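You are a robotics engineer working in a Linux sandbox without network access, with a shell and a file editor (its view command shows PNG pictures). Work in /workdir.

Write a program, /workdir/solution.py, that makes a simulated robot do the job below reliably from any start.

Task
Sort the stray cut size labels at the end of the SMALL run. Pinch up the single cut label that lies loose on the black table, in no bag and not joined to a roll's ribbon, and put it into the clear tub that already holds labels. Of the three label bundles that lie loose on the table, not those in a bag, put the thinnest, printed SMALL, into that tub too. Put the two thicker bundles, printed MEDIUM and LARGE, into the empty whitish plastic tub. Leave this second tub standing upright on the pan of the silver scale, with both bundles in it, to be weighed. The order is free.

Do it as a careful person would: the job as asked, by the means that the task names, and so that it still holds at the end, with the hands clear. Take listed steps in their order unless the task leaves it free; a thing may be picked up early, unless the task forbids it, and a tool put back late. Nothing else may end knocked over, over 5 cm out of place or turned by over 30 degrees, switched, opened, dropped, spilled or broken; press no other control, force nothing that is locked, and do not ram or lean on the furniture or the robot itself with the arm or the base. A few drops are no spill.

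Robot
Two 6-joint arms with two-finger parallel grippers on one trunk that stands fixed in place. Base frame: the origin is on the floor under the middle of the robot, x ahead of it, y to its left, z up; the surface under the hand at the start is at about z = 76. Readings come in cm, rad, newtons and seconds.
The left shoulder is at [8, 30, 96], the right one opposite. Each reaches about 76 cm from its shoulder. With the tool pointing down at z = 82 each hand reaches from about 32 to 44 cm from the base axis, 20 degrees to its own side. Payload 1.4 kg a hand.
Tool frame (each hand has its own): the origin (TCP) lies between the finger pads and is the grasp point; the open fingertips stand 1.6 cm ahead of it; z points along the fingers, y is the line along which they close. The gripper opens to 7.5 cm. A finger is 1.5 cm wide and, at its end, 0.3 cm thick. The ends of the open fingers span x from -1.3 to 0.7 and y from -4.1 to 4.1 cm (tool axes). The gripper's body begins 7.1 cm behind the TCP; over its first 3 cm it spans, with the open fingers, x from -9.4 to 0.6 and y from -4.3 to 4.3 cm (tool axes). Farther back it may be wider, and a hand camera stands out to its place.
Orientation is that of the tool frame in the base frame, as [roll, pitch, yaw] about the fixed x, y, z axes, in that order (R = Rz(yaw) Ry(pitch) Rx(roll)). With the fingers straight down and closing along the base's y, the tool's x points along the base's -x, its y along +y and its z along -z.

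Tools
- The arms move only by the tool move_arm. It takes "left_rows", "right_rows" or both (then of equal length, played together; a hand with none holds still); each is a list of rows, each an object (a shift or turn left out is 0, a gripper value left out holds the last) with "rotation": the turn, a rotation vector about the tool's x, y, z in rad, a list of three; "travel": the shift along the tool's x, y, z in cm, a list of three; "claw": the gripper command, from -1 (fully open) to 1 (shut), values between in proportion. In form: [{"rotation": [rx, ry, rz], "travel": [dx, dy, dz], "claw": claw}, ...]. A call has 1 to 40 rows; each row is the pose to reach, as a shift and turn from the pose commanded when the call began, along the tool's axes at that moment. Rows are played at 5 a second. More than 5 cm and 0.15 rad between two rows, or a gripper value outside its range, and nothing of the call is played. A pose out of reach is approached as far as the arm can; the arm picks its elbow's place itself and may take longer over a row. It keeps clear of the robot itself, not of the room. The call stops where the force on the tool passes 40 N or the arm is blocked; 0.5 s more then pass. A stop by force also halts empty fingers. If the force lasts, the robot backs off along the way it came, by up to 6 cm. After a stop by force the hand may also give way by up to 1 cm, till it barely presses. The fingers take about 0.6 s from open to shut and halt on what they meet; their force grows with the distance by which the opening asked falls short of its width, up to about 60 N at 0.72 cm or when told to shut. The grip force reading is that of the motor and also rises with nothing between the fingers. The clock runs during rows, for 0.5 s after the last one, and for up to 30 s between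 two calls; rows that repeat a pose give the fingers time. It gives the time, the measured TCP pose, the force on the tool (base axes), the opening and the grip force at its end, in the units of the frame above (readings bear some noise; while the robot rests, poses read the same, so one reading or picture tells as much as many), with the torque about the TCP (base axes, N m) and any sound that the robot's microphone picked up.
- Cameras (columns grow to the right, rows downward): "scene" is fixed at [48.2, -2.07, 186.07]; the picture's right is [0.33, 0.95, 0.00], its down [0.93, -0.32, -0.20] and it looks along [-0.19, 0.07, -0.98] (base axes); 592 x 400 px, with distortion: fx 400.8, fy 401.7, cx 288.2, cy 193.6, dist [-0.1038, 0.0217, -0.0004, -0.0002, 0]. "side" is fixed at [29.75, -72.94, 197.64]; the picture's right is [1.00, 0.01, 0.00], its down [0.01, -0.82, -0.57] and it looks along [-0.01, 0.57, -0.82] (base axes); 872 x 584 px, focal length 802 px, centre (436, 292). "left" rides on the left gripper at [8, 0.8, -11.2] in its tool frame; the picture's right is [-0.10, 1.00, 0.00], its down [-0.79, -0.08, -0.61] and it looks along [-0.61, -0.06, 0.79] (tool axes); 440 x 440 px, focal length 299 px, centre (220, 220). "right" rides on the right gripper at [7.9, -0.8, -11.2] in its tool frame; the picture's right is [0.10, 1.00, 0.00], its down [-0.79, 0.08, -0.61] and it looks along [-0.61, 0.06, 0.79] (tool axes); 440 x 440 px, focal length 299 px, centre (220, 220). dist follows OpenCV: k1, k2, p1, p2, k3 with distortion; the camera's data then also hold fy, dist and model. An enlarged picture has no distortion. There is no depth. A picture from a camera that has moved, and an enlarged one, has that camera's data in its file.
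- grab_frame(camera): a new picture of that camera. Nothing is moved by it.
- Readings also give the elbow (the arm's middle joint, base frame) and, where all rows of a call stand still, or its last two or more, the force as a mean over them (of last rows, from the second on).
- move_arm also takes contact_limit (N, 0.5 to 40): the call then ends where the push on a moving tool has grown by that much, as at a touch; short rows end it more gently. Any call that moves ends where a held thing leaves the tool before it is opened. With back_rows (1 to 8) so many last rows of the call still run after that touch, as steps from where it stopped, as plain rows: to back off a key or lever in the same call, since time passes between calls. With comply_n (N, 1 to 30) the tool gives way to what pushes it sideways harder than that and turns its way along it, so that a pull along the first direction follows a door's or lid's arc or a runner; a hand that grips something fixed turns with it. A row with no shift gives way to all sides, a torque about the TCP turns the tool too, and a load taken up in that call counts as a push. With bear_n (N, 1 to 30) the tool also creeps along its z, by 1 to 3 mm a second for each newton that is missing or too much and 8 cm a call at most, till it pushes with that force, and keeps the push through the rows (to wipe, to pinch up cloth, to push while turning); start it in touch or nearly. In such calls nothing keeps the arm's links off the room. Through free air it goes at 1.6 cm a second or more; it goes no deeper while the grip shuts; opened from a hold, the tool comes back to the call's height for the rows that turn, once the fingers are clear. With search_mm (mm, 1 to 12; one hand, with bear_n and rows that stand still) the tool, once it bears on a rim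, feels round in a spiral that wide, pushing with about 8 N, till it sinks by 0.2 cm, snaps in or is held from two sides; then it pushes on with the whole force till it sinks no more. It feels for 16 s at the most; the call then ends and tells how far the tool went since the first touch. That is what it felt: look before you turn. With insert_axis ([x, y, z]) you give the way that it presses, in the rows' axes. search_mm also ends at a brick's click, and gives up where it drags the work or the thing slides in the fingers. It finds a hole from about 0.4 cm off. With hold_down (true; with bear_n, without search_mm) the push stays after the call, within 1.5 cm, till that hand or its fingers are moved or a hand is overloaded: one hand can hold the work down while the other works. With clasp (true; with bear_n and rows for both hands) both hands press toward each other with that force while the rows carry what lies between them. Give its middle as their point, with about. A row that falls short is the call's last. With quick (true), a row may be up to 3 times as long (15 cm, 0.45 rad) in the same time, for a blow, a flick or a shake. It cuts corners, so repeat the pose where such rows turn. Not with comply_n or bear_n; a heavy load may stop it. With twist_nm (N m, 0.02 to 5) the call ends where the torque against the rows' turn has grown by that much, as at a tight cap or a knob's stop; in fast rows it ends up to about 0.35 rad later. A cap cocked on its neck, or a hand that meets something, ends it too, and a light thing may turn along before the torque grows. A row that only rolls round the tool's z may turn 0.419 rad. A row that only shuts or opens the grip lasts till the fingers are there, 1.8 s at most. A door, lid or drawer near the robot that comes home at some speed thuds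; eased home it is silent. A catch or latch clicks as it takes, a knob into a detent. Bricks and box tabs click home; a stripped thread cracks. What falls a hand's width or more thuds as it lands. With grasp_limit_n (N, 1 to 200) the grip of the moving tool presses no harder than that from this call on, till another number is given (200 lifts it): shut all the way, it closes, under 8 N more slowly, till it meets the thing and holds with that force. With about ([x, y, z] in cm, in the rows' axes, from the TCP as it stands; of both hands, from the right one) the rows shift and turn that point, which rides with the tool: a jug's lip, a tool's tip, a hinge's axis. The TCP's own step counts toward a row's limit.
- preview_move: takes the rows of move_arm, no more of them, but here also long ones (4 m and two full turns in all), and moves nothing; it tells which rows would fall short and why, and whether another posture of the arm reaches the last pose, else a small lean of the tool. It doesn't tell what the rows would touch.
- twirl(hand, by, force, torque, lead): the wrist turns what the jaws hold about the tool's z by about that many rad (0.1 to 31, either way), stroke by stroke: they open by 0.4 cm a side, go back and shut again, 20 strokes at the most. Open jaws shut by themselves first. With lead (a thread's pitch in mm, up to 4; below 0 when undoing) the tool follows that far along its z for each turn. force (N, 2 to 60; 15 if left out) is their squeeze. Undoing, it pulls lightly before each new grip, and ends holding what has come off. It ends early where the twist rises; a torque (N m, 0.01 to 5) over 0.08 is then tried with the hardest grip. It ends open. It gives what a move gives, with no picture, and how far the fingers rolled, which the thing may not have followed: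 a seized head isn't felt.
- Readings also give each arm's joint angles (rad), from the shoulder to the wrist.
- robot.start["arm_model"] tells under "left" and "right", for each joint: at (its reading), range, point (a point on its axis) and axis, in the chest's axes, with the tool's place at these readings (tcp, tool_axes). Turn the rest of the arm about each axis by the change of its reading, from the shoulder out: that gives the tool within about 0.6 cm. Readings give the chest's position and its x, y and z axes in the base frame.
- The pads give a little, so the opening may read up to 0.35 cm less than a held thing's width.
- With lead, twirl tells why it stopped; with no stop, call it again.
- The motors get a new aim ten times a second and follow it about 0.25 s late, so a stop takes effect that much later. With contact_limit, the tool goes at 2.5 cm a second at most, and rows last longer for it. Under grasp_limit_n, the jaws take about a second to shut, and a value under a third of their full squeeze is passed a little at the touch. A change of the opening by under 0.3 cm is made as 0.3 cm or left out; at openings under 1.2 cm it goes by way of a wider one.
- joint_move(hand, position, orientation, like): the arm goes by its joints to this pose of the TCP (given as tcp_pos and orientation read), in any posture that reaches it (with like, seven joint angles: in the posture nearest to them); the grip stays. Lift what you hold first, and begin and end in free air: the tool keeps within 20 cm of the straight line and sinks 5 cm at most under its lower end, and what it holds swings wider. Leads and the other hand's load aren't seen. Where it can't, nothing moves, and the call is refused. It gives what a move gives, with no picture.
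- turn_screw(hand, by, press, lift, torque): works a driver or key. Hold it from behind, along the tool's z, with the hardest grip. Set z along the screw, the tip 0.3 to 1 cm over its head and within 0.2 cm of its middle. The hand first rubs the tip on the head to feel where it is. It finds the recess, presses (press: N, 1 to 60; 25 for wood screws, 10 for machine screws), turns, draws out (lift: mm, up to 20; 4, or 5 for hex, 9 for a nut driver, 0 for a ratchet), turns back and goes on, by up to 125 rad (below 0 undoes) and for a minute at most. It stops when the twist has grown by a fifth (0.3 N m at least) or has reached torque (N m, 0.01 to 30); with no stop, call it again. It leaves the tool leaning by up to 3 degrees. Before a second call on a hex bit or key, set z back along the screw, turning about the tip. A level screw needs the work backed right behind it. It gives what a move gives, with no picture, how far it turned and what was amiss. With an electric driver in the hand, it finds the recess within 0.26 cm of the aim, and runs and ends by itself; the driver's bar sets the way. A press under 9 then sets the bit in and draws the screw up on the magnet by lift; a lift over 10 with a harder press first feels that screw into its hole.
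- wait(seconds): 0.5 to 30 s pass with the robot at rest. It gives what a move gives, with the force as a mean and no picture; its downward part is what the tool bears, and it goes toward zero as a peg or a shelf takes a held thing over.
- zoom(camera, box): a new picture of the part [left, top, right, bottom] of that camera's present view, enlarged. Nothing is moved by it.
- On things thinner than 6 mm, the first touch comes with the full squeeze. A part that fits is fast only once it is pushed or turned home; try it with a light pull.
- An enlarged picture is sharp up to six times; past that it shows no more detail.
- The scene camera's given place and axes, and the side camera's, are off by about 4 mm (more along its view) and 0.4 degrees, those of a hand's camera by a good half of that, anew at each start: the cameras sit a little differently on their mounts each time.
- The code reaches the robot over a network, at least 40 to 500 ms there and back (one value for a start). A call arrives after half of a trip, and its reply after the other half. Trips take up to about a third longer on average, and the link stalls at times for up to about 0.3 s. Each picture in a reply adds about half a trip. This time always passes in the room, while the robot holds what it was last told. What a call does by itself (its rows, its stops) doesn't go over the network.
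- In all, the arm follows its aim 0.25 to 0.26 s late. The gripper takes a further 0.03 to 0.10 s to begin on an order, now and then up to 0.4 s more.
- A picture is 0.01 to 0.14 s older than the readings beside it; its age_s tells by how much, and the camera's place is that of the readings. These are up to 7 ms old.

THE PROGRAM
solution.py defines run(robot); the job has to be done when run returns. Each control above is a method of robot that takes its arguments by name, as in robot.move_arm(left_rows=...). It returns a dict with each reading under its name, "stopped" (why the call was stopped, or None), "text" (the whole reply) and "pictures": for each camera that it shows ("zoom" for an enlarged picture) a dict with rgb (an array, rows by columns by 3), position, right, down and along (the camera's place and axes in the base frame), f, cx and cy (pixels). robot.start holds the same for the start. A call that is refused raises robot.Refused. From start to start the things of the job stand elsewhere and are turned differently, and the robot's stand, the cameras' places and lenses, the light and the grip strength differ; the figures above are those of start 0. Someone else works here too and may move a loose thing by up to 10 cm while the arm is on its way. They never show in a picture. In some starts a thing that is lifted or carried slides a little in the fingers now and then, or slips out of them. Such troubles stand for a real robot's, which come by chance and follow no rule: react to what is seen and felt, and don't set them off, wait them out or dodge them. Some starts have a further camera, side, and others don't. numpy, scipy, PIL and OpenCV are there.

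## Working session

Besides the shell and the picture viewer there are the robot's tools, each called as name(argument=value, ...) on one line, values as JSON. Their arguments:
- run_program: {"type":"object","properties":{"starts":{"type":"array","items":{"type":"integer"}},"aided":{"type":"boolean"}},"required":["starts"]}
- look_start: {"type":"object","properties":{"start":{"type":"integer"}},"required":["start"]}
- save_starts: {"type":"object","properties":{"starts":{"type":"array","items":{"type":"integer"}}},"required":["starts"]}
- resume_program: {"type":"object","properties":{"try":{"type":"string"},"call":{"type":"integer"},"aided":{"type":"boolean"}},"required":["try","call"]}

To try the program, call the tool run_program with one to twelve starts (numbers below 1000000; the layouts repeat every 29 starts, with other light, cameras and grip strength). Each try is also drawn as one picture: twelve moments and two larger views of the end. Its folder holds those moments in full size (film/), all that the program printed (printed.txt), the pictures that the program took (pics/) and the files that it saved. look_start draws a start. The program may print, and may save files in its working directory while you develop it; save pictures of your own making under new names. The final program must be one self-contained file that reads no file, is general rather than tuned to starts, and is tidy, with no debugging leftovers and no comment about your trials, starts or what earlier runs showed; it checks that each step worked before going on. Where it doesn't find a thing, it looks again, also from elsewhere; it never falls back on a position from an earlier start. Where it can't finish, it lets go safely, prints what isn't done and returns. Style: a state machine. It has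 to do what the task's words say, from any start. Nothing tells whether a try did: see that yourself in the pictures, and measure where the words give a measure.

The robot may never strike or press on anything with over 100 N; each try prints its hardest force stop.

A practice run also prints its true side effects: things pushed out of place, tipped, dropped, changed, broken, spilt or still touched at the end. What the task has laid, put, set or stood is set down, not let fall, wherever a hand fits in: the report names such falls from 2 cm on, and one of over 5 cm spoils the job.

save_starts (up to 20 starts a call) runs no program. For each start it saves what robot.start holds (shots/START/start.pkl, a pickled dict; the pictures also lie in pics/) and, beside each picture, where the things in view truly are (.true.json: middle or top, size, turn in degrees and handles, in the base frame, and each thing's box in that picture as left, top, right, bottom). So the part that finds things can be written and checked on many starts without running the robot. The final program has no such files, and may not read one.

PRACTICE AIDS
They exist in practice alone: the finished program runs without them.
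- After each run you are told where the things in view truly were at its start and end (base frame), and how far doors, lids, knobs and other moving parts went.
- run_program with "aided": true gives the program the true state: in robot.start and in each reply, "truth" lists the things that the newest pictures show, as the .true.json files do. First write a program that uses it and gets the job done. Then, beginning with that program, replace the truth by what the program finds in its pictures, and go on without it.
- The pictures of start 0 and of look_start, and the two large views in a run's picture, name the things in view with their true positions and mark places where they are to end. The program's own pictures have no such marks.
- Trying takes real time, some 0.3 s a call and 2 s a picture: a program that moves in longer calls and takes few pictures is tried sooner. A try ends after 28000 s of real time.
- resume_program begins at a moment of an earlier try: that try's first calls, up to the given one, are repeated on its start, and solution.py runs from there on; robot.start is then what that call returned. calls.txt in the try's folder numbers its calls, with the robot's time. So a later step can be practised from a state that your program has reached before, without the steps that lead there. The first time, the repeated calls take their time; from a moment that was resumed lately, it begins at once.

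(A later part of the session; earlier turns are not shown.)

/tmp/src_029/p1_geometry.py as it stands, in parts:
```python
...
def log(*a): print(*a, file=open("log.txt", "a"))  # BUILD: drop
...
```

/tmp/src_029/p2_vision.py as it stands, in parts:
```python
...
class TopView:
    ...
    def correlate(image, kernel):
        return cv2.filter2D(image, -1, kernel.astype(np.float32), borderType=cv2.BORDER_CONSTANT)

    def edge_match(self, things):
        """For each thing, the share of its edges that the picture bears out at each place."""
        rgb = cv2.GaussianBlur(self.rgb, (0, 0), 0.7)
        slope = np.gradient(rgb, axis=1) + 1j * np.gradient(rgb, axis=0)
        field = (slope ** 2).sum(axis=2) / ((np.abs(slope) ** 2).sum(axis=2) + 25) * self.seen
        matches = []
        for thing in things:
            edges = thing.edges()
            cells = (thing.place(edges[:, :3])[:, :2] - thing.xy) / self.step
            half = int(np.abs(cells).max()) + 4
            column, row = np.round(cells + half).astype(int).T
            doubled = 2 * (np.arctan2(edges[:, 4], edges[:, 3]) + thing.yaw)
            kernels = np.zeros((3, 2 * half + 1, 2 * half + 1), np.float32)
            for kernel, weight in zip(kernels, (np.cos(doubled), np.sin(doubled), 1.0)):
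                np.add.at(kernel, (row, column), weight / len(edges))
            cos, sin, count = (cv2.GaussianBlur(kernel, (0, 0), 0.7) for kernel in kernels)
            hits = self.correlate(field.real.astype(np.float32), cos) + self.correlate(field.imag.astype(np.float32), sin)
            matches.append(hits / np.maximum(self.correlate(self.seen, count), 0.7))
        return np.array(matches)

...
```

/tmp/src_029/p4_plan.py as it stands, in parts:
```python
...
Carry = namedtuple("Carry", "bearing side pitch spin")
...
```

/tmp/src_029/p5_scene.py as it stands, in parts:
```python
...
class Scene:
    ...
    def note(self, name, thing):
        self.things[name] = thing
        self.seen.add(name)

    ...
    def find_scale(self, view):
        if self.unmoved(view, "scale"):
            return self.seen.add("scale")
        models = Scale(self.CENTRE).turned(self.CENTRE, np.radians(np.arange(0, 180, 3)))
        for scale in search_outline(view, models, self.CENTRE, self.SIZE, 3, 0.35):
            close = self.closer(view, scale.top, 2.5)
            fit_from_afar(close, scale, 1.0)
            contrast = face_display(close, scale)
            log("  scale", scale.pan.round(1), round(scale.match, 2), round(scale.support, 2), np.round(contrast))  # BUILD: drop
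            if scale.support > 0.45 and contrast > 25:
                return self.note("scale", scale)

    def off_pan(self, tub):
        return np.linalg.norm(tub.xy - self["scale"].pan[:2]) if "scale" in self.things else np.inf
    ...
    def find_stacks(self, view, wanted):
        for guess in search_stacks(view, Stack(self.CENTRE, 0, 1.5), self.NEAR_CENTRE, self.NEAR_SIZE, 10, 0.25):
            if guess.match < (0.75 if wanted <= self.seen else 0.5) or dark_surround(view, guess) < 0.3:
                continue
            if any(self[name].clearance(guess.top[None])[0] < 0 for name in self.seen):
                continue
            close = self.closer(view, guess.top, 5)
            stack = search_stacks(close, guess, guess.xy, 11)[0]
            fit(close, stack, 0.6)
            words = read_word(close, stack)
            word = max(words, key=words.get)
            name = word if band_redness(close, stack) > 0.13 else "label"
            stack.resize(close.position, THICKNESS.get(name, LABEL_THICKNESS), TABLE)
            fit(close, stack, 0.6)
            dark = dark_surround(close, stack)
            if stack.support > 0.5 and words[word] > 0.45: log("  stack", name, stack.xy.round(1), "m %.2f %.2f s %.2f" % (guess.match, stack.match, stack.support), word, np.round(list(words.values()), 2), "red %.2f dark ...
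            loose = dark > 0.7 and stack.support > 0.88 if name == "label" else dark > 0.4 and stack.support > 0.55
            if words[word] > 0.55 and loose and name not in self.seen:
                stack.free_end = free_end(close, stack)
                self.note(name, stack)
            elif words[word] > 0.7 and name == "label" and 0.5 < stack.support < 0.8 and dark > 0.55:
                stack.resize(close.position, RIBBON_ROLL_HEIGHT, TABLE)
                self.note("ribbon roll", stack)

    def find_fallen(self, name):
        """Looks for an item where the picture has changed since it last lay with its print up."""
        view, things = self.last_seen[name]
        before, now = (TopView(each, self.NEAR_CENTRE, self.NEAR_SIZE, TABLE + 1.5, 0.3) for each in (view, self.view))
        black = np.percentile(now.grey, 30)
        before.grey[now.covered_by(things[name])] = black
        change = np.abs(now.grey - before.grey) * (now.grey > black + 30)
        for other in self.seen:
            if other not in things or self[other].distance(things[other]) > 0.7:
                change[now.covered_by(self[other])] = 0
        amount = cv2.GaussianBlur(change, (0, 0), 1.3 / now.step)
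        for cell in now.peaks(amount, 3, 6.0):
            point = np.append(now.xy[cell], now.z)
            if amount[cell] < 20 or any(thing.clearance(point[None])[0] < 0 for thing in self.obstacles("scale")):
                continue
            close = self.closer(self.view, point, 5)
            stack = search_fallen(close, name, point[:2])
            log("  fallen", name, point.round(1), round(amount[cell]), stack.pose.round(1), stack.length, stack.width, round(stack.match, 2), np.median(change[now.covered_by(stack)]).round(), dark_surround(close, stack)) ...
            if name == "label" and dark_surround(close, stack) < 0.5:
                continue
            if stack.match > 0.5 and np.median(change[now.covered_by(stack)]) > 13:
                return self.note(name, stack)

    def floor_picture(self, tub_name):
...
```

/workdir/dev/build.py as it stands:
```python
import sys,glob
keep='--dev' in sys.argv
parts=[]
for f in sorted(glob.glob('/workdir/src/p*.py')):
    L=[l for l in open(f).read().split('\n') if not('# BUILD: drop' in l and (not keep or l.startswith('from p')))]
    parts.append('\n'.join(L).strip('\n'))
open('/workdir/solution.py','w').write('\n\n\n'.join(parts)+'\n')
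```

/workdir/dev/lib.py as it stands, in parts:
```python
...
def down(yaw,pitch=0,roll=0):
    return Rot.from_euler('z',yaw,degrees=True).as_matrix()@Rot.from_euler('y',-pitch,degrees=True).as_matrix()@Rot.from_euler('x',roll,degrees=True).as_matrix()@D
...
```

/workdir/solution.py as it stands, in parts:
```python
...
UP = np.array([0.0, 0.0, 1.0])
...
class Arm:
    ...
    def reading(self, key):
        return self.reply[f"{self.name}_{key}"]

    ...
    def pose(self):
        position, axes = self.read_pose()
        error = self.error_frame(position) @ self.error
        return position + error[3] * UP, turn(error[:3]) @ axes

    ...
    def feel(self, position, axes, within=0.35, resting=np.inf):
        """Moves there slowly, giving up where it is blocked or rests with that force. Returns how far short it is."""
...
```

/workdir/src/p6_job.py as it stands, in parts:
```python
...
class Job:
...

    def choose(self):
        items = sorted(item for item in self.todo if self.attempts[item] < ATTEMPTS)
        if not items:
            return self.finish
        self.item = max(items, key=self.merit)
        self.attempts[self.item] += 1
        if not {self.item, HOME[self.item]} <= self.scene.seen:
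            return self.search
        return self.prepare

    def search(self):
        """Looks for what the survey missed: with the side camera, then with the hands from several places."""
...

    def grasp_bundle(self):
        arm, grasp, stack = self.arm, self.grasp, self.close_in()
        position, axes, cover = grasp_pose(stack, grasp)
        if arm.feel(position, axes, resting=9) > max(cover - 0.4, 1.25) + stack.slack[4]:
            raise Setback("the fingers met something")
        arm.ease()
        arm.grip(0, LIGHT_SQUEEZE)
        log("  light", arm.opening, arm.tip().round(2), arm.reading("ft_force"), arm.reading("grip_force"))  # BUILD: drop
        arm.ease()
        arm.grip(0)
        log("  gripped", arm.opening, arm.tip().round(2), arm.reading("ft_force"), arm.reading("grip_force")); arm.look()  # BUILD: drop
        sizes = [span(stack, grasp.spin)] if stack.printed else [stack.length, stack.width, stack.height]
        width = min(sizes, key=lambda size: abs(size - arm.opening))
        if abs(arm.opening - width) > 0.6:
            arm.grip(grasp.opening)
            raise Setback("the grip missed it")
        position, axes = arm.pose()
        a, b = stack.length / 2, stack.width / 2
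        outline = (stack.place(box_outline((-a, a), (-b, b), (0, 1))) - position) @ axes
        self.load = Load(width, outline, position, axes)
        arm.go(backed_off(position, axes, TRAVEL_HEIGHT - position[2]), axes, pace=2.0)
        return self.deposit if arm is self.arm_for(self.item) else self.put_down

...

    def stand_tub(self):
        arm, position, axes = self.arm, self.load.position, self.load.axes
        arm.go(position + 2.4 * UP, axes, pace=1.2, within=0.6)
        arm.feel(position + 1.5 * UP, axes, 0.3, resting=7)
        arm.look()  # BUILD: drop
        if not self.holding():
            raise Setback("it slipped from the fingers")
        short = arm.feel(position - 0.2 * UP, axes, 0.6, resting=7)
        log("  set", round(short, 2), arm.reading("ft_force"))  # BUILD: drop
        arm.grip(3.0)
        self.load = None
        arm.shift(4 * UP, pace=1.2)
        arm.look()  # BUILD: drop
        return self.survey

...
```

View /workdir/v/slip114.png

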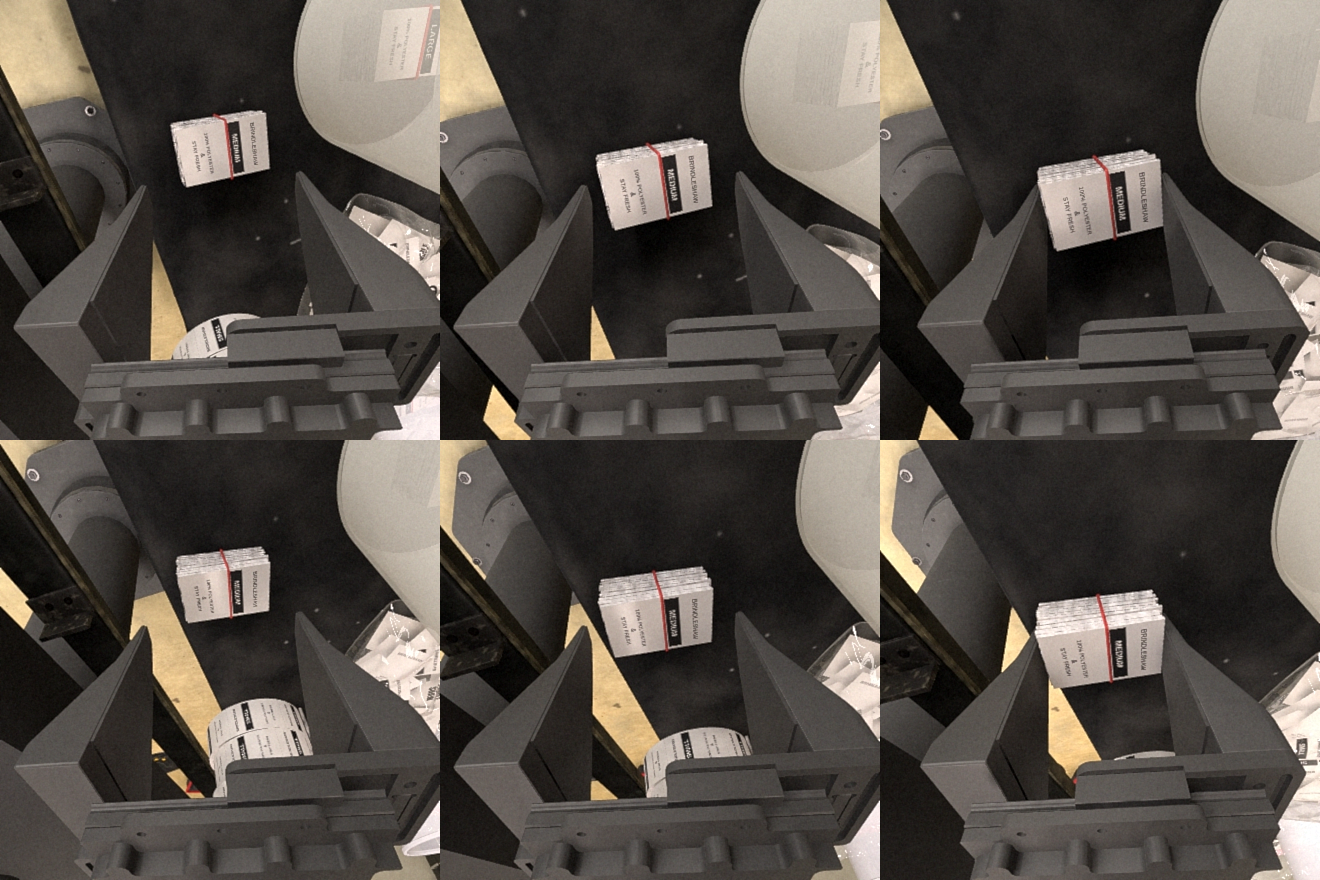

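```bash
cd /workdir; python3 - <<'EOF'
import glob,re,collections
rows=[]
for f in sorted(glob.glob('runs/0*_start*/log.txt')):
    n=int(f.split('/')[1][:3])
    if n<12: continue
    L=open(f).read().split('\n')
    g=None
    for i,l in enumerate(L):
        m=re.match(r'\s+grasp (\S+) \[(.*?)\]',l)
        if m: g=[float(x) for x in m.group(2).split()]; merit=m.group(1)
        if l.startswith('grasp_bundle'): item=l.split()[1]
        m=re.match(r'\s+gripped (\S+)',l)
        if m and g and len(g)==5:
            nxt=' '.join(L[i+1:i+4])
            rows.append((f.split('/')[1],item,g,float(m.group(1)),'left the tool' in nxt))
c=collections.Counter()
for r in rows:
    k=(abs(r[2][2]),'length' if r[3]>4.5 else 'width')
    c[k]+=1
print(sorted(c.items()))
for r in rows:
    if abs(r[2][2])>0.2 or r[4]: print(r)
EOF
```

```text
[((0.0, 'length'), 16), ((0.0, 'width'), 134), ((0.12, 'length'), 4), ((0.12, 'width'), 20), ((0.24, 'length'), 12), ((0.24, 'width'), 14), ((0.37, 'width'), 5)]
('014_start27', 'MEDIUM', [4.71, 0.0, 0.24, 0.0, 7.3], 5.78, False)
('019_start21', 'MEDIUM', [3.14, 0.17, 0.24, 0.0, 5.3], 3.74, False)
('019_start24', 'MEDIUM', [3.14, 0.0, -0.37, 0.0, 5.3], 3.89, False)
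('022_start42', 'LARGE', [3.14, 0.17, -0.37, 0.0, 6.4], 3.67, False)
('022_start42', 'MEDIUM', [4.71, 0.0, 0.24, 0.0, 7.3], 5.84, False)
('022_start43', 'MEDIUM', [1.57, 0.17, 0.24, 0.0, 7.3], 5.82, False)
('022_start44', 'MEDIUM', [3.14, 0.17, -0.24, 0.0, 5.3], 3.64, False)
('023_start53', 'MEDIUM', [0.0, 0.0, 0.24, 0.0, 6.4], 3.43, False)
('023_start54', 'MEDIUM', [4.71, 0.17, 0.24, 0.0, 7.3], 5.81, False)
('025_start51', 'LARGE', [3.14, 0.17, -0.37, 0.0, 5.3], 3.45, False)
('025_start52', 'MEDIUM', [3.14, 0.0, 0.24, -1.0, 5.3], 2.33, False)
('025_start52', 'MEDIUM', [3.14, 0.17, 0.37, 0.0, 5.3], 2.33, False)
('025_start54', 'MEDIUM', [4.71, 0.17, 0.24, 0.0, 7.3], 5.79, False)
('025_start56', 'MEDIUM', [4.71, -0.17, 0.24, 0.0, 7.3], 5.83, False)
('025_start57', 'MEDIUM', [0.0, 0.52, -0.24, -1.0, 6.4], 3.46, False)
('026_start100', 'LARGE', [3.14, 0.17, -0.24, 1.0, 6.4], 3.42, False)
('026_start101', 'MEDIUM', [1.57, 0.17, 0.24, 0.0, 7.3], 5.75, False)
('026_start102', 'MEDIUM', [3.14, 0.17, -0.24, 0.0, 5.3], 3.65, False)
('026_start105', 'LARGE', [0.0, 0.52, -0.24, 0.0, 6.4], 3.46, False)
('027_start111', 'MEDIUM', [0.0, 0.0, 0.24, 0.0, 6.4], 3.65, False)
('027_start112', 'MEDIUM', [4.71, 0.17, 0.24, 0.0, 7.3], 5.77, False)
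('027_start114', 'MEDIUM', [1.57, -0.17, -0.24, 0.0, 7.3], 5.77, False)
('027_start115', 'MEDIUM', [4.71, 0.0, 0.24, 0.0, 7.3], 5.84, False)
('027_start116', 'MEDIUM', [3.14, 0.17, -0.24, 0.0, 6.4], 3.63, False)
('027_start117', 'LARGE', [3.14, 0.17, -0.24, 0.0, 5.3], 3.44, False)
('029_start116', 'MEDIUM', [3.14, 0.17, -0.24, 0.0, 6.4], 3.44, False)
('029_start118', 'MEDIUM', [0.0, 0.17, 0.24, 0.0, 5.3], 3.45, False)
('029_start121', 'MEDIUM', [3.14, 0.17, 0.24, 0.0, 5.3], 3.73, False)
('029_start125', 'MEDIUM', [0.0, 0.17, 0.37, 0.0, 5.3], 3.69, False)
('030_start112', 'MEDIUM', [4.71, 0.17, 0.24, 0.0, 7.3], 5.83, False)
('030_start114', 'MEDIUM', [4.71, -0.17, 0.24, 0.0, 7.3], 5.84, True)
```

```bash
cd /workdir; grep -h "  set " runs/02[6-9]*/log.txt runs/030*/log.txt | awk '{print $2}' | sort -n | tr '\n' ' '; echo
python3 - <<'EOF'
def sub(p, old, new):
    s=open(p).read(); assert s.count(old)==1,(p,old,s.count(old)); open(p,'w').write(s.replace(old,new))
p='src/p6_job.py'
sub(p,'''        short = arm.feel(position - 0.2 * UP, axes, 0.6, resting=7)
        log("  set", round(short, 2), arm.reading("ft_force"))  # BUILD: drop
''','''        arm.feel(position - 0.2 * UP, axes, 0.6, resting=7)
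        log("  set", np.linalg.norm(arm.pose()[0] - position).round(2), arm.reading("ft_force"))  # BUILD: drop
''')
sub(p,'''    def grasp_bundle(self):
        arm,''','''    def grasp_bundle(self):
        """Closes lightly on the bundle's sides, so that it can settle, then grips it firmly and lifts it."""
        arm,''')
sub(p,'''    def stand_tub(self):
        arm,''','''    def stand_tub(self):
        """Carries the tub over the pan and sets it down. The next survey shows whether it stands there."""
        arm,''')
sub(p,'''    def choose(self):
        items''','''    def choose(self):
        """Picks the next item, if any is left that is worth another attempt."""
        items''')
p='src/p5_scene.py'
sub(p,'''            return self.seen.add("scale")
''','''            self.seen.add("scale")
            return
''')
sub(p,'''                return self.note("scale", scale)
''','''                self.note("scale", scale)
                return
''')
sub(p,'''                return self.note(name, stack)
''','''                self.note(name, stack)
                return
''')
EOF
python3 dev/build.py; awk 'length>120{print FILENAME":"FNR": "length": "$0}' solution.py; wc solution.py
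python3 - <<'EOF'
import ast,collections,re
src=open('/workdir/solution.py').read(); t=ast.parse(src)
words=collections.Counter(re.findall(r'[A-Za-z_]\w*',src))
for n in ast.walk(t):
    if isinstance(n,(ast.FunctionDef,ast.ClassDef)) and words[n.name]<2: print('unused def',n.name)
    if isinstance(n,ast.alias) and words[(n.asname or n.name).split('.')[0]]<2: print('unused import',n.name)
    if isinstance(n,ast.Attribute) and isinstance(n.ctx,ast.Store):
        loads=[m for m in ast.walk(t) if isinstance(m,ast.Attribute) and m.attr==n.attr and isinstance(m.ctx,ast.Load)]
        if not loads: print('unused attr',n.attr,n.lineno)
    if isinstance(n,ast.FunctionDef):
        st={m.id for m in ast.walk(n) if isinstance(m,ast.Name) and isinstance(m.ctx,ast.Store)}|{a.arg for a in n.args.args}
        ld={m.id for m in ast.walk(n) if isinstance(m,ast.Name) and isinstance(m.ctx,ast.Load)}
        for v in st-ld-{'_','self'}: print('unused local',n.name,v)
for n in t.body:
    if isinstance(n,ast.Assign):
        for m in ast.walk(n):
            if isinstance(m,ast.Name) and isinstance(m.ctx,ast.Store) and words[m.id]<2: print('unused const',m.id)
print([l for l in src.split('\n') if re.search(r'\blog\(|truth|BUILD|open\(|import time',l)])
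print([l for l in src.split('\n') if '#' in l])
EOF
```

```text
0.2 0.21 0.24 0.26 0.26 0.26 0.26 0.26 0.26 0.27 0.28 0.29 0.29 0.29 0.3 0.3 0.31 0.32 0.33 0.33 0.34 0.34 0.35 0.35 0.36 0.37 0.39 0.39 0.42 0.44 0.44 0.49 0.55 
solution.py:323: 122:             hits = self.correlate(field.real.astype(np.float32), cos) + self.correlate(field.imag.astype(np.float32), sin)
solution.py:897: 126:     for swing, pitch, ahead in itertools.product((0, -0.4, 0.4), np.radians(np.arange(14, 39, 3)), np.arange(-0.5, 2.1, 0.5)):
solution.py:924: 124:     for bearing, side, pitch in itertools.product(np.radians(np.arange(0, 360, 15)), (-1, 1), np.radians([10, 18, 26, 34])):
solution.py:934: 128:                 rated.append((min(margin, 0.35) - 0.5 * abs(pitch - 0.32) - 0.2 * abs(spin), Carry(bearing, side, pitch, spin)))
solution.py:1149: 121:         """How good a moment it is to deal with the item. The spare tub waits for its bundles unless it is in the way."""
 1433  8068 68944 solution.py
unused local edges eye
unused local edges eye
unused def __getitem__
[]
['    # Helpers', '    # States']
```

```bash
cd /workdir; python3 - <<'EOF'
def sub(p, old, new):
    s=open(p).read(); assert s.count(old)==1,(p,old,s.count(old)); open(p,'w').write(s.replace(old,new))
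sub('src/p2_vision.py','''        matches = []
        for thing in things:
            edges = thing.edges()''','''        real, imaginary, matches = field.real.astype(np.float32), field.imag.astype(np.float32), []
        for thing in things:
            edges = thing.edges()''')
sub('src/p2_vision.py','''self.correlate(field.real.astype(np.float32), cos) + self.correlate(field.imag.astype(np.float32), sin)''','''self.correlate(real, cos) + self.correlate(imaginary, sin)''')
p='src/p4_plan.py'
sub(p,'''    for swing, pitch, ahead in itertools.product((0, -0.4, 0.4), np.radians(np.arange(14, 39, 3)), np.arange(-0.5, 2.1, 0.5)):
''','''    pitches = np.radians(np.arange(14, 39, 3))
    for swing, pitch, ahead in itertools.product((0, -0.4, 0.4), pitches, np.arange(-0.5, 2.1, 0.5)):
''')
sub(p,'''    for bearing, side, pitch in itertools.product(np.radians(np.arange(0, 360, 15)), (-1, 1), np.radians([10, 18, 26, 34])):
''','''    bearings = np.radians(np.arange(0, 360, 15))
    for bearing, side, pitch in itertools.product(bearings, (-1, 1), np.radians([10, 18, 26, 34])):
''')
sub(p,'''                rated.append((min(margin, 0.35) - 0.5 * abs(pitch - 0.32) - 0.2 * abs(spin), Carry(bearing, side, pitch, spin)))
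''','''                merit = min(margin, 0.35) - 0.5 * abs(pitch - 0.32) - 0.2 * abs(spin)
                rated.append((merit, Carry(bearing, side, pitch, spin)))
''')
sub('src/p6_job.py','''How good a moment it is to deal with the item. The spare tub waits for its bundles unless it is in the way.''','''How good a moment it is for the item. The spare tub waits for its bundles unless it is in the way.''')
EOF
python3 dev/build.py; awk 'length>120{print FILENAME":"FNR}' solution.py; python3 -c "import solution; print('ok')"; sed -n 1,25p solution.py; md5sum solution.py; cp solution.py /tmp/final_031.py
```

```text
ok
"""Sorts the stray size labels: the loose label and the SMALL bundle go into the label tub, the MEDIUM and LARGE
bundles into the spare tub, and that tub onto the scale.

The scene camera finds the things; the hand cameras then guide each grasp and measure the error of the arms' readings.
The class Job is the state machine. Lengths are in cm, angles in rad, forces in N.
"""

import contextlib
import copy
import itertools
from collections import Counter, namedtuple

import cv2
import numpy as np
from scipy import ndimage
from scipy.linalg import block_diag
from scipy.spatial.transform import Rotation

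UP = np.array([0.0, 0.0, 1.0])
TABLE = 76.0
LABEL_LENGTH, LABEL_WIDTH, LABEL_THICKNESS = 5.6, 3.5, 0.03
BAR_FROM, BAR_TO, BAR_HALF = 0.33, 1.05, 1.58
TUB_HEIGHT, TUB_RIM, TUB_BORE, TUB_FOOT, TUB_LIP = 11.8, 7.28, 6.89, 6.3, 0.35


33d7554beff8440a16be9ea5b98eaa5c  solution.py
```

run_program(starts=[127,128,129,130,131,132,133,134,135,136,137,138])

```text
start 127: the program ran to its end; ended at 267 s after 193 calls; force stops 0; side effects: none; picture: runs/031_start127/film.png
truly, at the start (base frame, cm): single cut label middle [32.5, -20.0, 76.0], its own corners [[31.4, -16.9, 76.0], [29.2, -19.6, 76.0], [33.6, -23.1, 76.1], [35.8, -20.3, 76.0]], 100% lying open; label tub middle [52.3, -19.2, 81.9], turned -90.0 degrees; bundle of 100 SMALL labels middle [32.7, 11.1, 76.8], turned -139.0 degrees; bundle of 150 MEDIUM labels middle [31.6, 19.0, 77.2], turned -177.0 degrees; spare tub middle [47.0, 22.0, 81.9], turned -90.0 degrees; bundle of 200 LARGE labels middle [36.1, 27.1, 77.6], turned 2.0 degrees; kitchen scale pan top [64.0, 26.8, 77.8], turned 0.0 degrees; fourth label of the ribbon middle [43.1, -25.7, 80.9], its own corners [[41.0, -23.7, 80.1], [40.5, -27.2, 80.1], [45.3, -27.8, 80.3], [45.8, -24.3, 80.3]], 99% lying open; label roll middle [43.1, -25.7, 78.7], turned -97.0 degrees; third label of the ribbon middle [45.2, -26.0, 77.8], its own corners [[45.8, -24.3, 80.3], [45.4, -27.8, 80.3], [43.2, -27.5, 76.0], [43.7, -24.1, 76.0]], 54% lying open; care label middle [38.1, -34.8, 76.7], its own corners [[35.1, -33.4, 76.6], [35.4, -36.8, 76.6], [41.0, -36.2, 76.4], [40.6, -32.7, 76.3]], 100% lying open; care label middle [41.2, -33.0, 76.2], its own corners [[44.5, -33.6, 76.0], [43.3, -30.4, 76.1], [38.0, -32.2, 76.1], [39.2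, -35.5, 76.2]], 100% lying open; size label middle [41.1, -34.8, 76.5], its own corners [[38.0, -33.4, 77.1], [38.4, -36.9, 76.8], [44.1, -36.2, 76.5], [43.7, -32.7, 76.6]], 100% lying open; brand label middle [44.5, -34.2, 76.9], its own corners [[42.5, -36.9, 76.8], [45.9, -37.1, 77.0], [46.3, -31.5, 76.5], [42.8, -31.3, 76.3]], 100% lying open; brand label middle [44.2, -33.8, 76.7], its own corners [[43.4, -30.5, 76.3], [41.0, -33.0, 76.4], [44.9, -37.0, 76.8], [47.4, -34.5, 77.0]], 100% lying open; brand label middle [39.3, -34.7, 76.1], its own corners [[38.5, -37.9, 76.1], [41.8, -36.9, 76.0], [40.2, -31.5, 76.1], [36.9, -32.5, 76.1]], 100% lying open
truly, at the end (base frame, cm): single cut label middle [52.8, -20.8, 76.8], its own corners [[53.9, -17.8, 76.8], [50.5, -18.6, 76.7], [51.6, -23.4, 77.3], [55.0, -22.7, 77.4]], 100% lying open; label tub middle [52.2, -19.3, 81.9], turned -90.0 degrees; bundle of 100 SMALL labels middle [51.2, -20.0, 77.5], turned 100.0 degrees; bundle of 150 MEDIUM labels middle [62.8, 22.6, 79.9], turned -27.0 degrees; spare tub middle [64.1, 25.9, 83.7], turned -96.0 degrees; bundle of 200 LARGE labels middle [66.3, 28.3, 79.8], turned -128.0 degrees; kitchen scale pan top [64.0, 26.8, 77.8], turned 0.0 degrees; concrete weight middle [43.2, 61.1, 78.6], turned -90.0 degrees; brand label middle [38.9, -37.9, 76.1], its own corners [[38.4, -34.6, 76.0], [35.7, -36.9, 76.1], [39.4, -41.1, 76.1], [42.0, -38.9, 76.1]], 100% lying open; care label middle [41.8, -42.0, 76.2], its own corners [[42.6, -45.2, 76.3], [45.1, -42.7, 76.3], [41.1, -38.7, 76.0], [38.6, -41.2, 76.1]], 100% lying open; care label middle [38.1, -34.8, 76.7], its own corners [[35.1, -33.4, 76.6], [35.4, -36.8, 76.6], [41.0, -36.2, 76.4], [40.6, -32.7, 76.3]],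 100% lying open; size label middle [40.0, -36.7, 76.8], its own corners [[39.2, -39.8, 76.7], [42.5, -38.7, 76.4], [40.8, -33.4, 77.2], [37.5, -34.5, 77.4]], 100% lying open; size label middle [38.0, -34.9, 76.3], its own corners [[34.8, -34.2, 76.7], [35.9, -37.5, 76.5], [41.3, -35.6, 76.3], [40.1, -32.3, 76.2]], 100% lying open; care label middle [40.3, -37.3, 76.2], its own corners [[38.2, -34.7, 76.2], [37.0, -38.0, 76.2], [42.3, -39.9, 76.2], [43.5, -36.6, 76.2]], 100% lying open; care label middle [43.9, -43.2, 76.2], its own corners [[46.5, -45.2, 76.0], [46.9, -41.8, 76.1], [41.3, -41.0, 76.0], [40.9, -44.6, 76.2]], 100% lying open; care label middle [42.6, -38.6, 76.4], its own corners [[45.4, -40.3, 76.4], [45.3, -36.8, 76.6], [39.7, -37.0, 76.3], [39.8, -40.5, 76.1]], 100% lying open
truly, parts that move: kitchen scale tare button slides from 0 (shut) to 2 (open) mm: -0 at the start, -0 to -0 on the way, -0 at the end; top thread box lid turns from 0 (shut) to 150 (open) degrees: -0 at the start, -0 to -0 on the way, -0 at the end
Done.

start 128: the program ran to its end; ended at 287 s after 179 calls; force stops 0; side effects: none; picture: runs/031_start128/film.png
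truly, at the start (base frame, cm): single cut label middle [32.5, -25.0, 76.0], its own corners [[31.4, -21.9, 76.0], [29.2, -24.6, 76.0], [33.6, -28.1, 76.1], [35.8, -25.3, 76.0]], 100% lying open; label tub middle [52.3, -24.2, 81.9], turned -90.0 degrees; bundle of 100 SMALL labels middle [31.8, 6.1, 76.8], turned -80.0 degrees; bundle of 150 MEDIUM labels middle [35.1, 13.6, 77.2], turned -58.0 degrees; spare tub middle [47.0, 17.0, 81.9], turned -90.0 degrees; bundle of 200 LARGE labels middle [35.8, 31.5, 77.6], turned 147.0 degrees; kitchen scale pan top [64.0, 21.8, 77.8], turned 0.0 degrees; fourth label of the ribbon middle [43.1, -30.7, 80.9], its own corners [[41.0, -28.7, 80.1], [40.5, -32.2, 80.1], [45.3, -32.8, 80.3], [45.8, -29.3, 80.3]], 99% lying open; label roll middle [43.1, -30.7, 78.7], turned -97.0 degrees; third label of the ribbon middle [45.2, -31.0, 77.8], its own corners [[45.8, -29.3, 80.3], [45.4, -32.8, 80.3], [43.2, -32.5, 76.0], [43.7, -29.1, 76.0]], 54% lying open; second label of the ribbon middle [40.6, -30.4, 76.0], its own corners [[43.6, -29.1, 76.0], [43.2, -32.5, 76.0], [37.6, -31.8, 76.0], [38.1, -28.4, 76.0]], 100% lying open; end label of the ribbon middle [35.0, -29.7, 76.0], its own corners [[38.0, -28.4, 76.0], [37.6, -31.8, 76.0], [32.0, -31.1, 76.0], [32.4, -27.7, 76.0]], 100% lying open; care label middle [41.2, -38.0, 76.2], its own corners [[44.5, -38.6, 76.0], [43.3, -35.4, 76.1], [38.0, -37.2, 76.1], [39.2, -40.5, 76.2]], 100% lying open; brand label middle [45.1, -36.6, 76.1], its own corners [[48.3, -37.3, 76.1], [47.2, -34.0, 76.1], [41.8, -35.8, 76.2], [43.0, -39.1, 76.2]], 100% lying open; care label middle [38.1, -39.8, 76.7], its own corners [[35.1, -38.4, 76.6], [35.4, -41.8, 76.6], [41.0, -41.2, 76.4], [40.6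, -37.7, 76.3]], 100% lying open; brand label middle [44.2, -38.8, 76.7], its own corners [[43.4, -35.5, 76.3], [41.0, -38.0, 76.4], [44.9, -42.0, 76.8], [47.4, -39.5, 77.0]], 100% lying open
truly, at the end (base frame, cm): single cut label middle [52.6, -24.2, 76.8], its own corners [[53.8, -21.9, 76.8], [50.4, -22.9, 77.0], [51.5, -26.8, 76.6], [54.9, -25.9, 76.7]], 100% lying open; label tub middle [52.5, -23.9, 81.9], turned -90.0 degrees; bundle of 100 SMALL labels middle [53.9, -23.9, 77.8], turned -87.0 degrees; bundle of 150 MEDIUM labels middle [63.2, 21.5, 82.6], turned 74.0 degrees; spare tub middle [64.1, 21.5, 83.7], turned -92.0 degrees; bundle of 200 LARGE labels middle [63.3, 21.5, 79.8], turned 71.0 degrees; kitchen scale pan top [64.0, 21.8, 77.8], turned 0.0 degrees; concrete weight middle [43.2, 56.1, 78.6], turned -90.0 degrees; brand label middle [38.9, -42.9, 76.1], its own corners [[38.4, -39.6, 76.0], [35.7, -41.9, 76.1], [39.4, -46.1, 76.1], [42.0, -43.9, 76.1]], 100% lying open; care label middle [38.1, -39.8, 76.7], its own corners [[35.1, -38.4, 76.6], [35.4, -41.8, 76.6], [41.0, -41.2, 76.4], [40.6, -37.7, 76.3]], 100% lying open; size label middle [38.0, -39.9, 76.3], its own corners [[34.8, -39.2, 76.7], [35.9, -42.5, 76.5], [41.3, -40.6, 76.3], [40.1, -37.3, 76.2]], 100% lying open; size label middle [40.0, -41.7, 76.8], its own corners [[39.2, -44.8, 76.7], [42.5, -43.7, 76.4], [40.8, -38.4, 77.2], [37.5, -39.5, 77.4]], 100% lying open; care label middle [41.8, -47.0, 76.2], its own corners [[42.6, -50.2, 76.3], [45.1, -47.7, 76.3], [41.1, -43.7, 76.0], [38.6, -46.2, 76.1]], 100% lying open; care label middle [40.3, -42.3, 76.2], its own corners [[38.2, -39.7, 76.2], [37.0, -43.0, 76.2], [42.3, -44.9, 76.2], [43.5, -41.6, 76.2]], 100%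 lying open; brand label middle [39.3, -39.7, 76.1], its own corners [[38.5, -42.9, 76.1], [41.8, -41.9, 76.0], [40.2, -36.5, 76.1], [36.9, -37.5, 76.1]], 100% lying open; care label middle [43.9, -48.2, 76.2], its own corners [[46.5, -50.2, 76.0], [46.9, -46.8, 76.1], [41.3, -46.0, 76.0], [40.9, -49.6, 76.2]], 100% lying open
truly, parts that move: kitchen scale tare button slides from 0 (shut) to 2 (open) mm: -0 at the start, -0 to -0 on the way, -0 at the end
LARGE: the item is not where it was
Done.

start 129: the program ran to its end; ended at 278 s after 166 calls; force stops 0; side effects: none; picture: runs/031_start129/film.png
truly, at the start (base frame, cm): single cut label middle [27.5, -20.0, 76.0], its own corners [[26.4, -16.9, 76.0], [24.2, -19.6, 76.0], [28.6, -23.1, 76.1], [30.8, -20.3, 76.0]], 100% lying open; label tub middle [47.3, -19.2, 81.9], turned -90.0 degrees; bundle of 100 SMALL labels middle [29.0, 11.0, 76.8], turned -90.0 degrees; bundle of 150 MEDIUM labels middle [26.2, 16.9, 77.2], turned -101.0 degrees; spare tub middle [42.0, 22.0, 81.9], turned -90.0 degrees; bundle of 200 LARGE labels middle [30.3, 33.8, 77.6], turned 70.0 degrees; kitchen scale pan top [59.0, 26.8, 77.8], turned 0.0 degrees; fourth label of the ribbon middle [38.1, -25.7, 80.9], its own corners [[36.0, -23.7, 80.1], [35.5, -27.2, 80.1], [40.3, -27.8, 80.3], [40.8, -24.3, 80.3]], 99% lying open; label roll middle [38.1, -25.7, 78.7], turned -97.0 degrees; brand label middle [39.5, -34.2, 76.9], its own corners [[37.5, -36.9, 76.8], [40.9, -37.1, 77.0], [41.3, -31.5, 76.5], [37.8, -31.3, 76.3]], 100% lying open; brand label middle [39.2, -33.8, 76.7], its own corners [[38.4, -30.5, 76.3], [36.0, -33.0, 76.4], [39.9, -37.0, 76.8], [42.4, -34.5, 77.0]], 100%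 lying open; care label middle [42.6, -32.3, 76.5], its own corners [[43.7, -35.4, 76.8], [45.9, -32.6, 76.5], [41.5, -29.2, 76.4], [39.3, -31.8, 76.2]], 100% lying open; size label middle [41.2, -32.9, 76.4], its own corners [[42.0, -29.7, 76.3], [38.7, -30.8, 76.1], [40.3, -36.1, 76.4], [43.7, -35.0, 76.7]], 100% lying open; brand label middle [40.1, -31.6, 76.1], its own corners [[43.3, -32.3, 76.1], [42.2, -29.0, 76.1], [36.8, -30.8, 76.2], [38.0, -34.1, 76.2]], 100% lying open; brand label middle [42.7, -34.8, 77.1], its own corners [[39.7, -33.6, 77.2], [40.3, -37.1, 77.1], [45.8, -36.0, 76.6], [45.2, -32.6, 76.9]], 100% lying open; care label middle [40.9, -35.2, 76.7], its own corners [[43.7, -33.5, 76.7], [40.6, -31.9, 76.5], [38.1, -37.0, 76.5], [41.2, -38.5, 76.7]], 100% lying open
truly, at the end (base frame, cm): single cut label middle [48.4, -20.2, 76.9], its own corners [[49.8, -17.3, 76.9], [46.3, -17.7, 76.7], [47.0, -23.1, 77.3], [50.5, -22.6, 77.3]], 100% lying open; label tub middle [47.3, -19.2, 81.9], turned -90.0 degrees; bundle of 100 SMALL labels middle [46.9, -19.5, 77.5], turned -82.0 degrees; bundle of 150 MEDIUM labels middle [60.8, 25.5, 82.6], turned 154.0 degrees; spare tub middle [60.3, 26.7, 83.7], turned -101.0 degrees; bundle of 200 LARGE labels middle [60.2, 26.6, 79.8], turned 57.0 degrees; kitchen scale pan top [59.0, 26.8, 77.8], turned 0.0 degrees; concrete weight middle [38.2, 61.1, 78.6], turned -90.0 degrees; care label middle [36.8, -42.0, 76.2], its own corners [[37.6, -45.2, 76.3], [40.1, -42.7, 76.3], [36.1, -38.7, 76.0], [33.6, -41.2, 76.1]], 100% lying open; brand label middle [33.9, -37.9, 76.1], its own corners [[33.4, -34.6, 76.0], [30.7, -36.9, 76.1], [34.4, -41.1, 76.1], [37.0, -38.9, 76.1]], 100% lying open; care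 label middle [38.9, -43.2, 76.2], its own corners [[41.5, -45.2, 76.0], [41.9, -41.8, 76.1], [36.3, -41.0, 76.0], [35.9, -44.6, 76.2]], 100% lying open; size label middle [35.0, -36.7, 76.8], its own corners [[34.2, -39.8, 76.7], [37.5, -38.7, 76.4], [35.8, -33.4, 77.2], [32.5, -34.5, 77.4]], 100% lying open; care label middle [35.3, -37.3, 76.2], its own corners [[33.2, -34.7, 76.2], [32.0, -38.0, 76.2], [37.3, -39.9, 76.2], [38.5, -36.6, 76.2]], 100% lying open; care label middle [33.1, -34.8, 76.7], its own corners [[30.1, -33.4, 76.6], [30.4, -36.8, 76.6], [36.0, -36.2, 76.4], [35.6, -32.7, 76.3]], 100% lying open; size label middle [33.0, -34.9, 76.3], its own corners [[29.8, -34.2, 76.7], [30.9, -37.5, 76.5], [36.3, -35.6, 76.3], [35.1, -32.3, 76.2]], 100% lying open; care label middle [37.6, -38.6, 76.4], its own corners [[40.4, -40.3, 76.4], [40.3, -36.8, 76.6], [34.7, -37.0, 76.3], [34.8, -40.5, 76.1]], 100% lying open
truly, parts that move: kitchen scale tare button slides from 0 (shut) to 2 (open) mm: -0 at the start, -0 to -0 on the way, -0 at the end; top thread box lid turns from 0 (shut) to 150 (open) degrees: -0 at the start, -0 to -0 on the way, -0 at the end; middle thread box lid turns from 0 (shut) to 150 (open) degrees: -0 at the start, -0 to -0 on the way, -0 at the end
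Done.

start 130: the program ran to its end; ended at 248 s after 168 calls; force stops 0; side effects: none; picture: runs/031_start130/film.png
truly, at the start (base frame, cm): single cut label middle [27.5, -20.0, 76.0], its own corners [[26.4, -16.9, 76.0], [24.2, -19.6, 76.0], [28.6, -23.1, 76.1], [30.8, -20.3, 76.0]], 100% lying open; label tub middle [47.3, -19.2, 81.9], turned -90.0 degrees; bundle of 100 SMALL labels middle [26.5, 14.7, 76.8], turned 140.0 degrees; bundle of 150 MEDIUM labels middle [29.8, 21.8, 77.2], turned 87.0 degrees; spare tub middle [42.0, 22.0, 81.9], turned -90.0 degrees; bundle of 200 LARGE labels middle [29.5, 30.4, 77.6], turned 150.0 degrees; kitchen scale pan top [59.0, 26.8, 77.8], turned 0.0 degrees; fourth label of the ribbon middle [38.1, -25.7, 80.9], its own corners [[36.0, -23.7, 80.1], [35.5, -27.2, 80.1], [40.3, -27.8, 80.3], [40.8, -24.3, 80.3]], 99% lying open; label roll middle [38.1, -25.7, 78.7], turned -97.0 degrees; brand label middle [39.5, -34.2, 76.9], its own corners [[37.5, -36.9, 76.8], [40.9, -37.1, 77.0], [41.3, -31.5, 76.5], [37.8, -31.3, 76.3]], 100% lying open; care label middle [42.6, -32.3, 76.5], its own corners [[43.7, -35.4, 76.8], [45.9, -32.6, 76.5], [41.5, -29.2, 76.4], [39.3, -31.8, 76.2]], 100% lying open; brand label middle [39.2, -33.8, 76.7], its own corners [[38.4, -30.5, 76.3], [36.0, -33.0, 76.4], [39.9, -37.0, 76.8], [42.4, -34.5, 77.0]], 100% lying open; brand label middle [40.1, -31.6, 76.1], its own corners [[43.3, -32.3, 76.1], [42.2, -29.0, 76.1], [36.8, -30.8, 76.2], [38.0, -34.1, 76.2]], 100% lying open; size label middle [41.2, -32.9, 76.4], its own corners [[42.0, -29.7, 76.3], [38.7, -30.8, 76.1], [40.3, -36.1, 76.4], [43.7, -35.0, 76.7]], 100% lying open; brand label middle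 [42.7, -34.8, 77.1], its own corners [[39.7, -33.6, 77.2], [40.3, -37.1, 77.1], [45.8, -36.0, 76.6], [45.2, -32.6, 76.9]], 100% lying open; care label middle [40.9, -35.2, 76.7], its own corners [[43.7, -33.5, 76.7], [40.6, -31.9, 76.5], [38.1, -37.0, 76.5], [41.2, -38.5, 76.7]], 100% lying open
truly, at the end (base frame, cm): single cut label middle [46.4, -17.8, 76.7], its own corners [[46.2, -14.6, 76.8], [43.4, -16.6, 76.4], [46.6, -21.1, 76.6], [49.4, -19.1, 76.7]], 100% lying open; label tub middle [47.9, -19.0, 81.9], turned -94.0 degrees; bundle of 100 SMALL labels middle [48.4, -19.0, 77.5], turned 105.0 degrees; bundle of 150 MEDIUM labels middle [58.5, 25.7, 82.6], turned 164.0 degrees; spare tub middle [58.8, 26.3, 83.7], turned -90.0 degrees; bundle of 200 LARGE labels middle [58.0, 26.2, 79.8], turned 77.0 degrees; kitchen scale pan top [59.0, 26.8, 77.8], turned 0.0 degrees; concrete weight middle [38.2, 61.1, 78.6], turned -90.0 degrees; care label middle [36.8, -42.0, 76.2], its own corners [[37.6, -45.2, 76.3], [40.1, -42.7, 76.3], [36.1, -38.7, 76.0], [33.6, -41.2, 76.1]], 100% lying open; brand label middle [33.9, -37.9, 76.1], its own corners [[33.4, -34.6, 76.0], [30.7, -36.9, 76.1], [34.4, -41.1, 76.1], [37.0, -38.9, 76.1]], 100% lying open; care label middle [38.9, -43.2, 76.2], its own corners [[41.5, -45.2, 76.0], [41.9, -41.8, 76.1], [36.3, -41.0, 76.0], [35.9, -44.6, 76.2]], 100% lying open; size label middle [35.0, -36.7, 76.8], its own corners [[34.2, -39.8, 76.7], [37.5, -38.7, 76.4], [35.8, -33.4, 77.2], [32.5, -34.5, 77.4]], 100% lying open; care label middle [33.1, -34.8, 76.7], its own corners [[30.1, -33.4, 76.6], [30.4, -36.8, 76.6], [36.0, -36.2, 76.4], [35.6, -32.7, 76.3]], 100% lying open; care label middle [35.3, -37.3, 76.2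], its own corners [[33.2, -34.7, 76.2], [32.0, -38.0, 76.2], [37.3, -39.9, 76.2], [38.5, -36.6, 76.2]], 100% lying open; size label middle [33.0, -34.9, 76.3], its own corners [[29.8, -34.2, 76.7], [30.9, -37.5, 76.5], [36.3, -35.6, 76.3], [35.1, -32.3, 76.2]], 100% lying open; care label middle [37.6, -38.6, 76.4], its own corners [[40.4, -40.3, 76.4], [40.3, -36.8, 76.6], [34.7, -37.0, 76.3], [34.8, -40.5, 76.1]], 100% lying open
truly, parts that move: kitchen scale tare button slides from 0 (shut) to 2 (open) mm: -0 at the start, -0 to -0 on the way, -0 at the end; top thread box lid turns from 0 (shut) to 150 (open) degrees: -0 at the start, -0 to -0 on the way, -0 at the end
Done.

start 131: the program ran to its end; ended at 303 s after 170 calls; force stops 0; side effects: none; picture: runs/031_start131/film.png
truly, at the start (base frame, cm): single cut label middle [32.5, -20.0, 76.0], its own corners [[31.4, -16.9, 76.0], [29.2, -19.6, 76.0], [33.6, -23.1, 76.1], [35.8, -20.3, 76.0]], 100% lying open; label tub middle [52.3, -19.2, 81.9], turned -90.0 degrees; bundle of 100 SMALL labels middle [31.2, 12.2, 76.8], turned 118.0 degrees; bundle of 150 MEDIUM labels middle [35.3, 24.0, 77.2], turned 155.0 degrees; spare tub middle [47.0, 22.0, 81.9], turned -90.0 degrees; bundle of 200 LARGE labels middle [38.1, 38.4, 77.6], turned 84.0 degrees; kitchen scale pan top [64.0, 26.8, 77.8], turned 0.0 degrees; fourth label of the ribbon middle [43.1, -25.7, 80.9], its own corners [[41.0, -23.7, 80.1], [40.5, -27.2, 80.1], [45.3, -27.8, 80.3], [45.8, -24.3, 80.3]], 99% lying open; label roll middle [43.1, -25.7, 78.7], turned -97.0 degrees; third label of the ribbon middle [45.2, -26.0, 77.8], its own corners [[45.8, -24.3, 80.3], [45.4, -27.8, 80.3], [43.2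, -27.5, 76.0], [43.7, -24.1, 76.0]], 54% lying open; care label middle [38.1, -34.8, 76.7], its own corners [[35.1, -33.4, 76.6], [35.4, -36.8, 76.6], [41.0, -36.2, 76.4], [40.6, -32.7, 76.3]], 100% lying open; care label middle [41.2, -33.0, 76.2], its own corners [[44.5, -33.6, 76.0], [43.3, -30.4, 76.1], [38.0, -32.2, 76.1], [39.2, -35.5, 76.2]], 100% lying open; size label middle [41.1, -34.8, 76.5], its own corners [[38.0, -33.4, 77.1], [38.4, -36.9, 76.8], [44.1, -36.2, 76.5], [43.7, -32.7, 76.6]], 100% lying open; brand label middle [44.5, -34.2, 76.9], its own corners [[42.5, -36.9, 76.8], [45.9, -37.1, 77.0], [46.3, -31.5, 76.5], [42.8, -31.3, 76.3]], 100% lying open; brand label middle [44.2, -33.8, 76.7], its own corners [[43.4, -30.5, 76.3], [41.0, -33.0, 76.4], [44.9, -37.0, 76.8], [47.4, -34.5, 77.0]], 100% lying open; second label of the ribbon middle [40.6, -25.4, 76.0], its own corners [[43.6, -24.1, 76.0], [43.2, -27.5, 76.0], [37.6, -26.8, 76.0], [38.1, -23.4, 76.0]], 100% lying open
truly, at the end (base frame, cm): single cut label middle [53.2, -19.6, 76.7], its own corners [[54.3, -16.5, 76.9], [50.9, -17.2, 76.7], [52.1, -22.7, 76.5], [55.5, -21.9, 76.8]], 100% lying open; label tub middle [52.9, -19.2, 81.9], turned -92.0 degrees; bundle of 100 SMALL labels middle [52.2, -19.4, 77.5], turned 102.0 degrees; bundle of 150 MEDIUM labels middle [63.9, 25.7, 82.6], turned 65.0 degrees; spare tub middle [64.5, 25.9, 83.7], turned -99.0 degrees; bundle of 200 LARGE labels middle [63.5, 26.1, 79.8], turned 63.0 degrees; kitchen scale pan top [64.0, 26.8, 77.8], turned 0.0 degrees; concrete weight middle [43.2, 61.1, 78.6], turned -90.0 degrees; care label middle [41.8, -42.0, 76.2], its own corners [[42.6, -45.2, 76.3], [45.1, -42.7, 76.3], [41.1, -38.7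, 76.0], [38.6, -41.2, 76.1]], 100% lying open; brand label middle [38.9, -37.9, 76.1], its own corners [[38.4, -34.6, 76.0], [35.7, -36.9, 76.1], [39.4, -41.1, 76.1], [42.0, -38.9, 76.1]], 100% lying open; care label middle [38.1, -34.8, 76.7], its own corners [[35.1, -33.4, 76.6], [35.4, -36.8, 76.6], [41.0, -36.2, 76.4], [40.6, -32.7, 76.3]], 100% lying open; size label middle [40.0, -36.7, 76.8], its own corners [[39.2, -39.8, 76.7], [42.5, -38.7, 76.4], [40.8, -33.4, 77.2], [37.5, -34.5, 77.4]], 100% lying open; care label middle [43.9, -43.2, 76.2], its own corners [[46.5, -45.2, 76.0], [46.9, -41.8, 76.1], [41.3, -41.0, 76.0], [40.9, -44.6, 76.2]], 100% lying open; size label middle [38.0, -34.9, 76.3], its own corners [[34.8, -34.2, 76.7], [35.9, -37.5, 76.5], [41.3, -35.6, 76.3], [40.1, -32.3, 76.2]], 100% lying open; care label middle [42.6, -38.6, 76.4], its own corners [[45.4, -40.3, 76.4], [45.3, -36.8, 76.6], [39.7, -37.0, 76.3], [39.8, -40.5, 76.1]], 100% lying open; care label middle [44.1, -40.0, 76.4], its own corners [[41.8, -42.4, 76.5], [45.2, -43.1, 76.5], [46.4, -37.6, 76.6], [43.0, -36.9, 76.4]], 100% lying open
truly, parts that move: kitchen scale tare button slides from 0 (shut) to 2 (open) mm: -0 at the start, -0 to -0 on the way, -0 at the end; top thread box lid turns from 0 (shut) to 150 (open) degrees: -0 at the start, -0 to -0 on the way, -0 at the end
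Done.

start 132: the program ran to its end; ended at 256 s after 161 calls; force stops 0; side effects: none; picture: runs/031_start132/film.png
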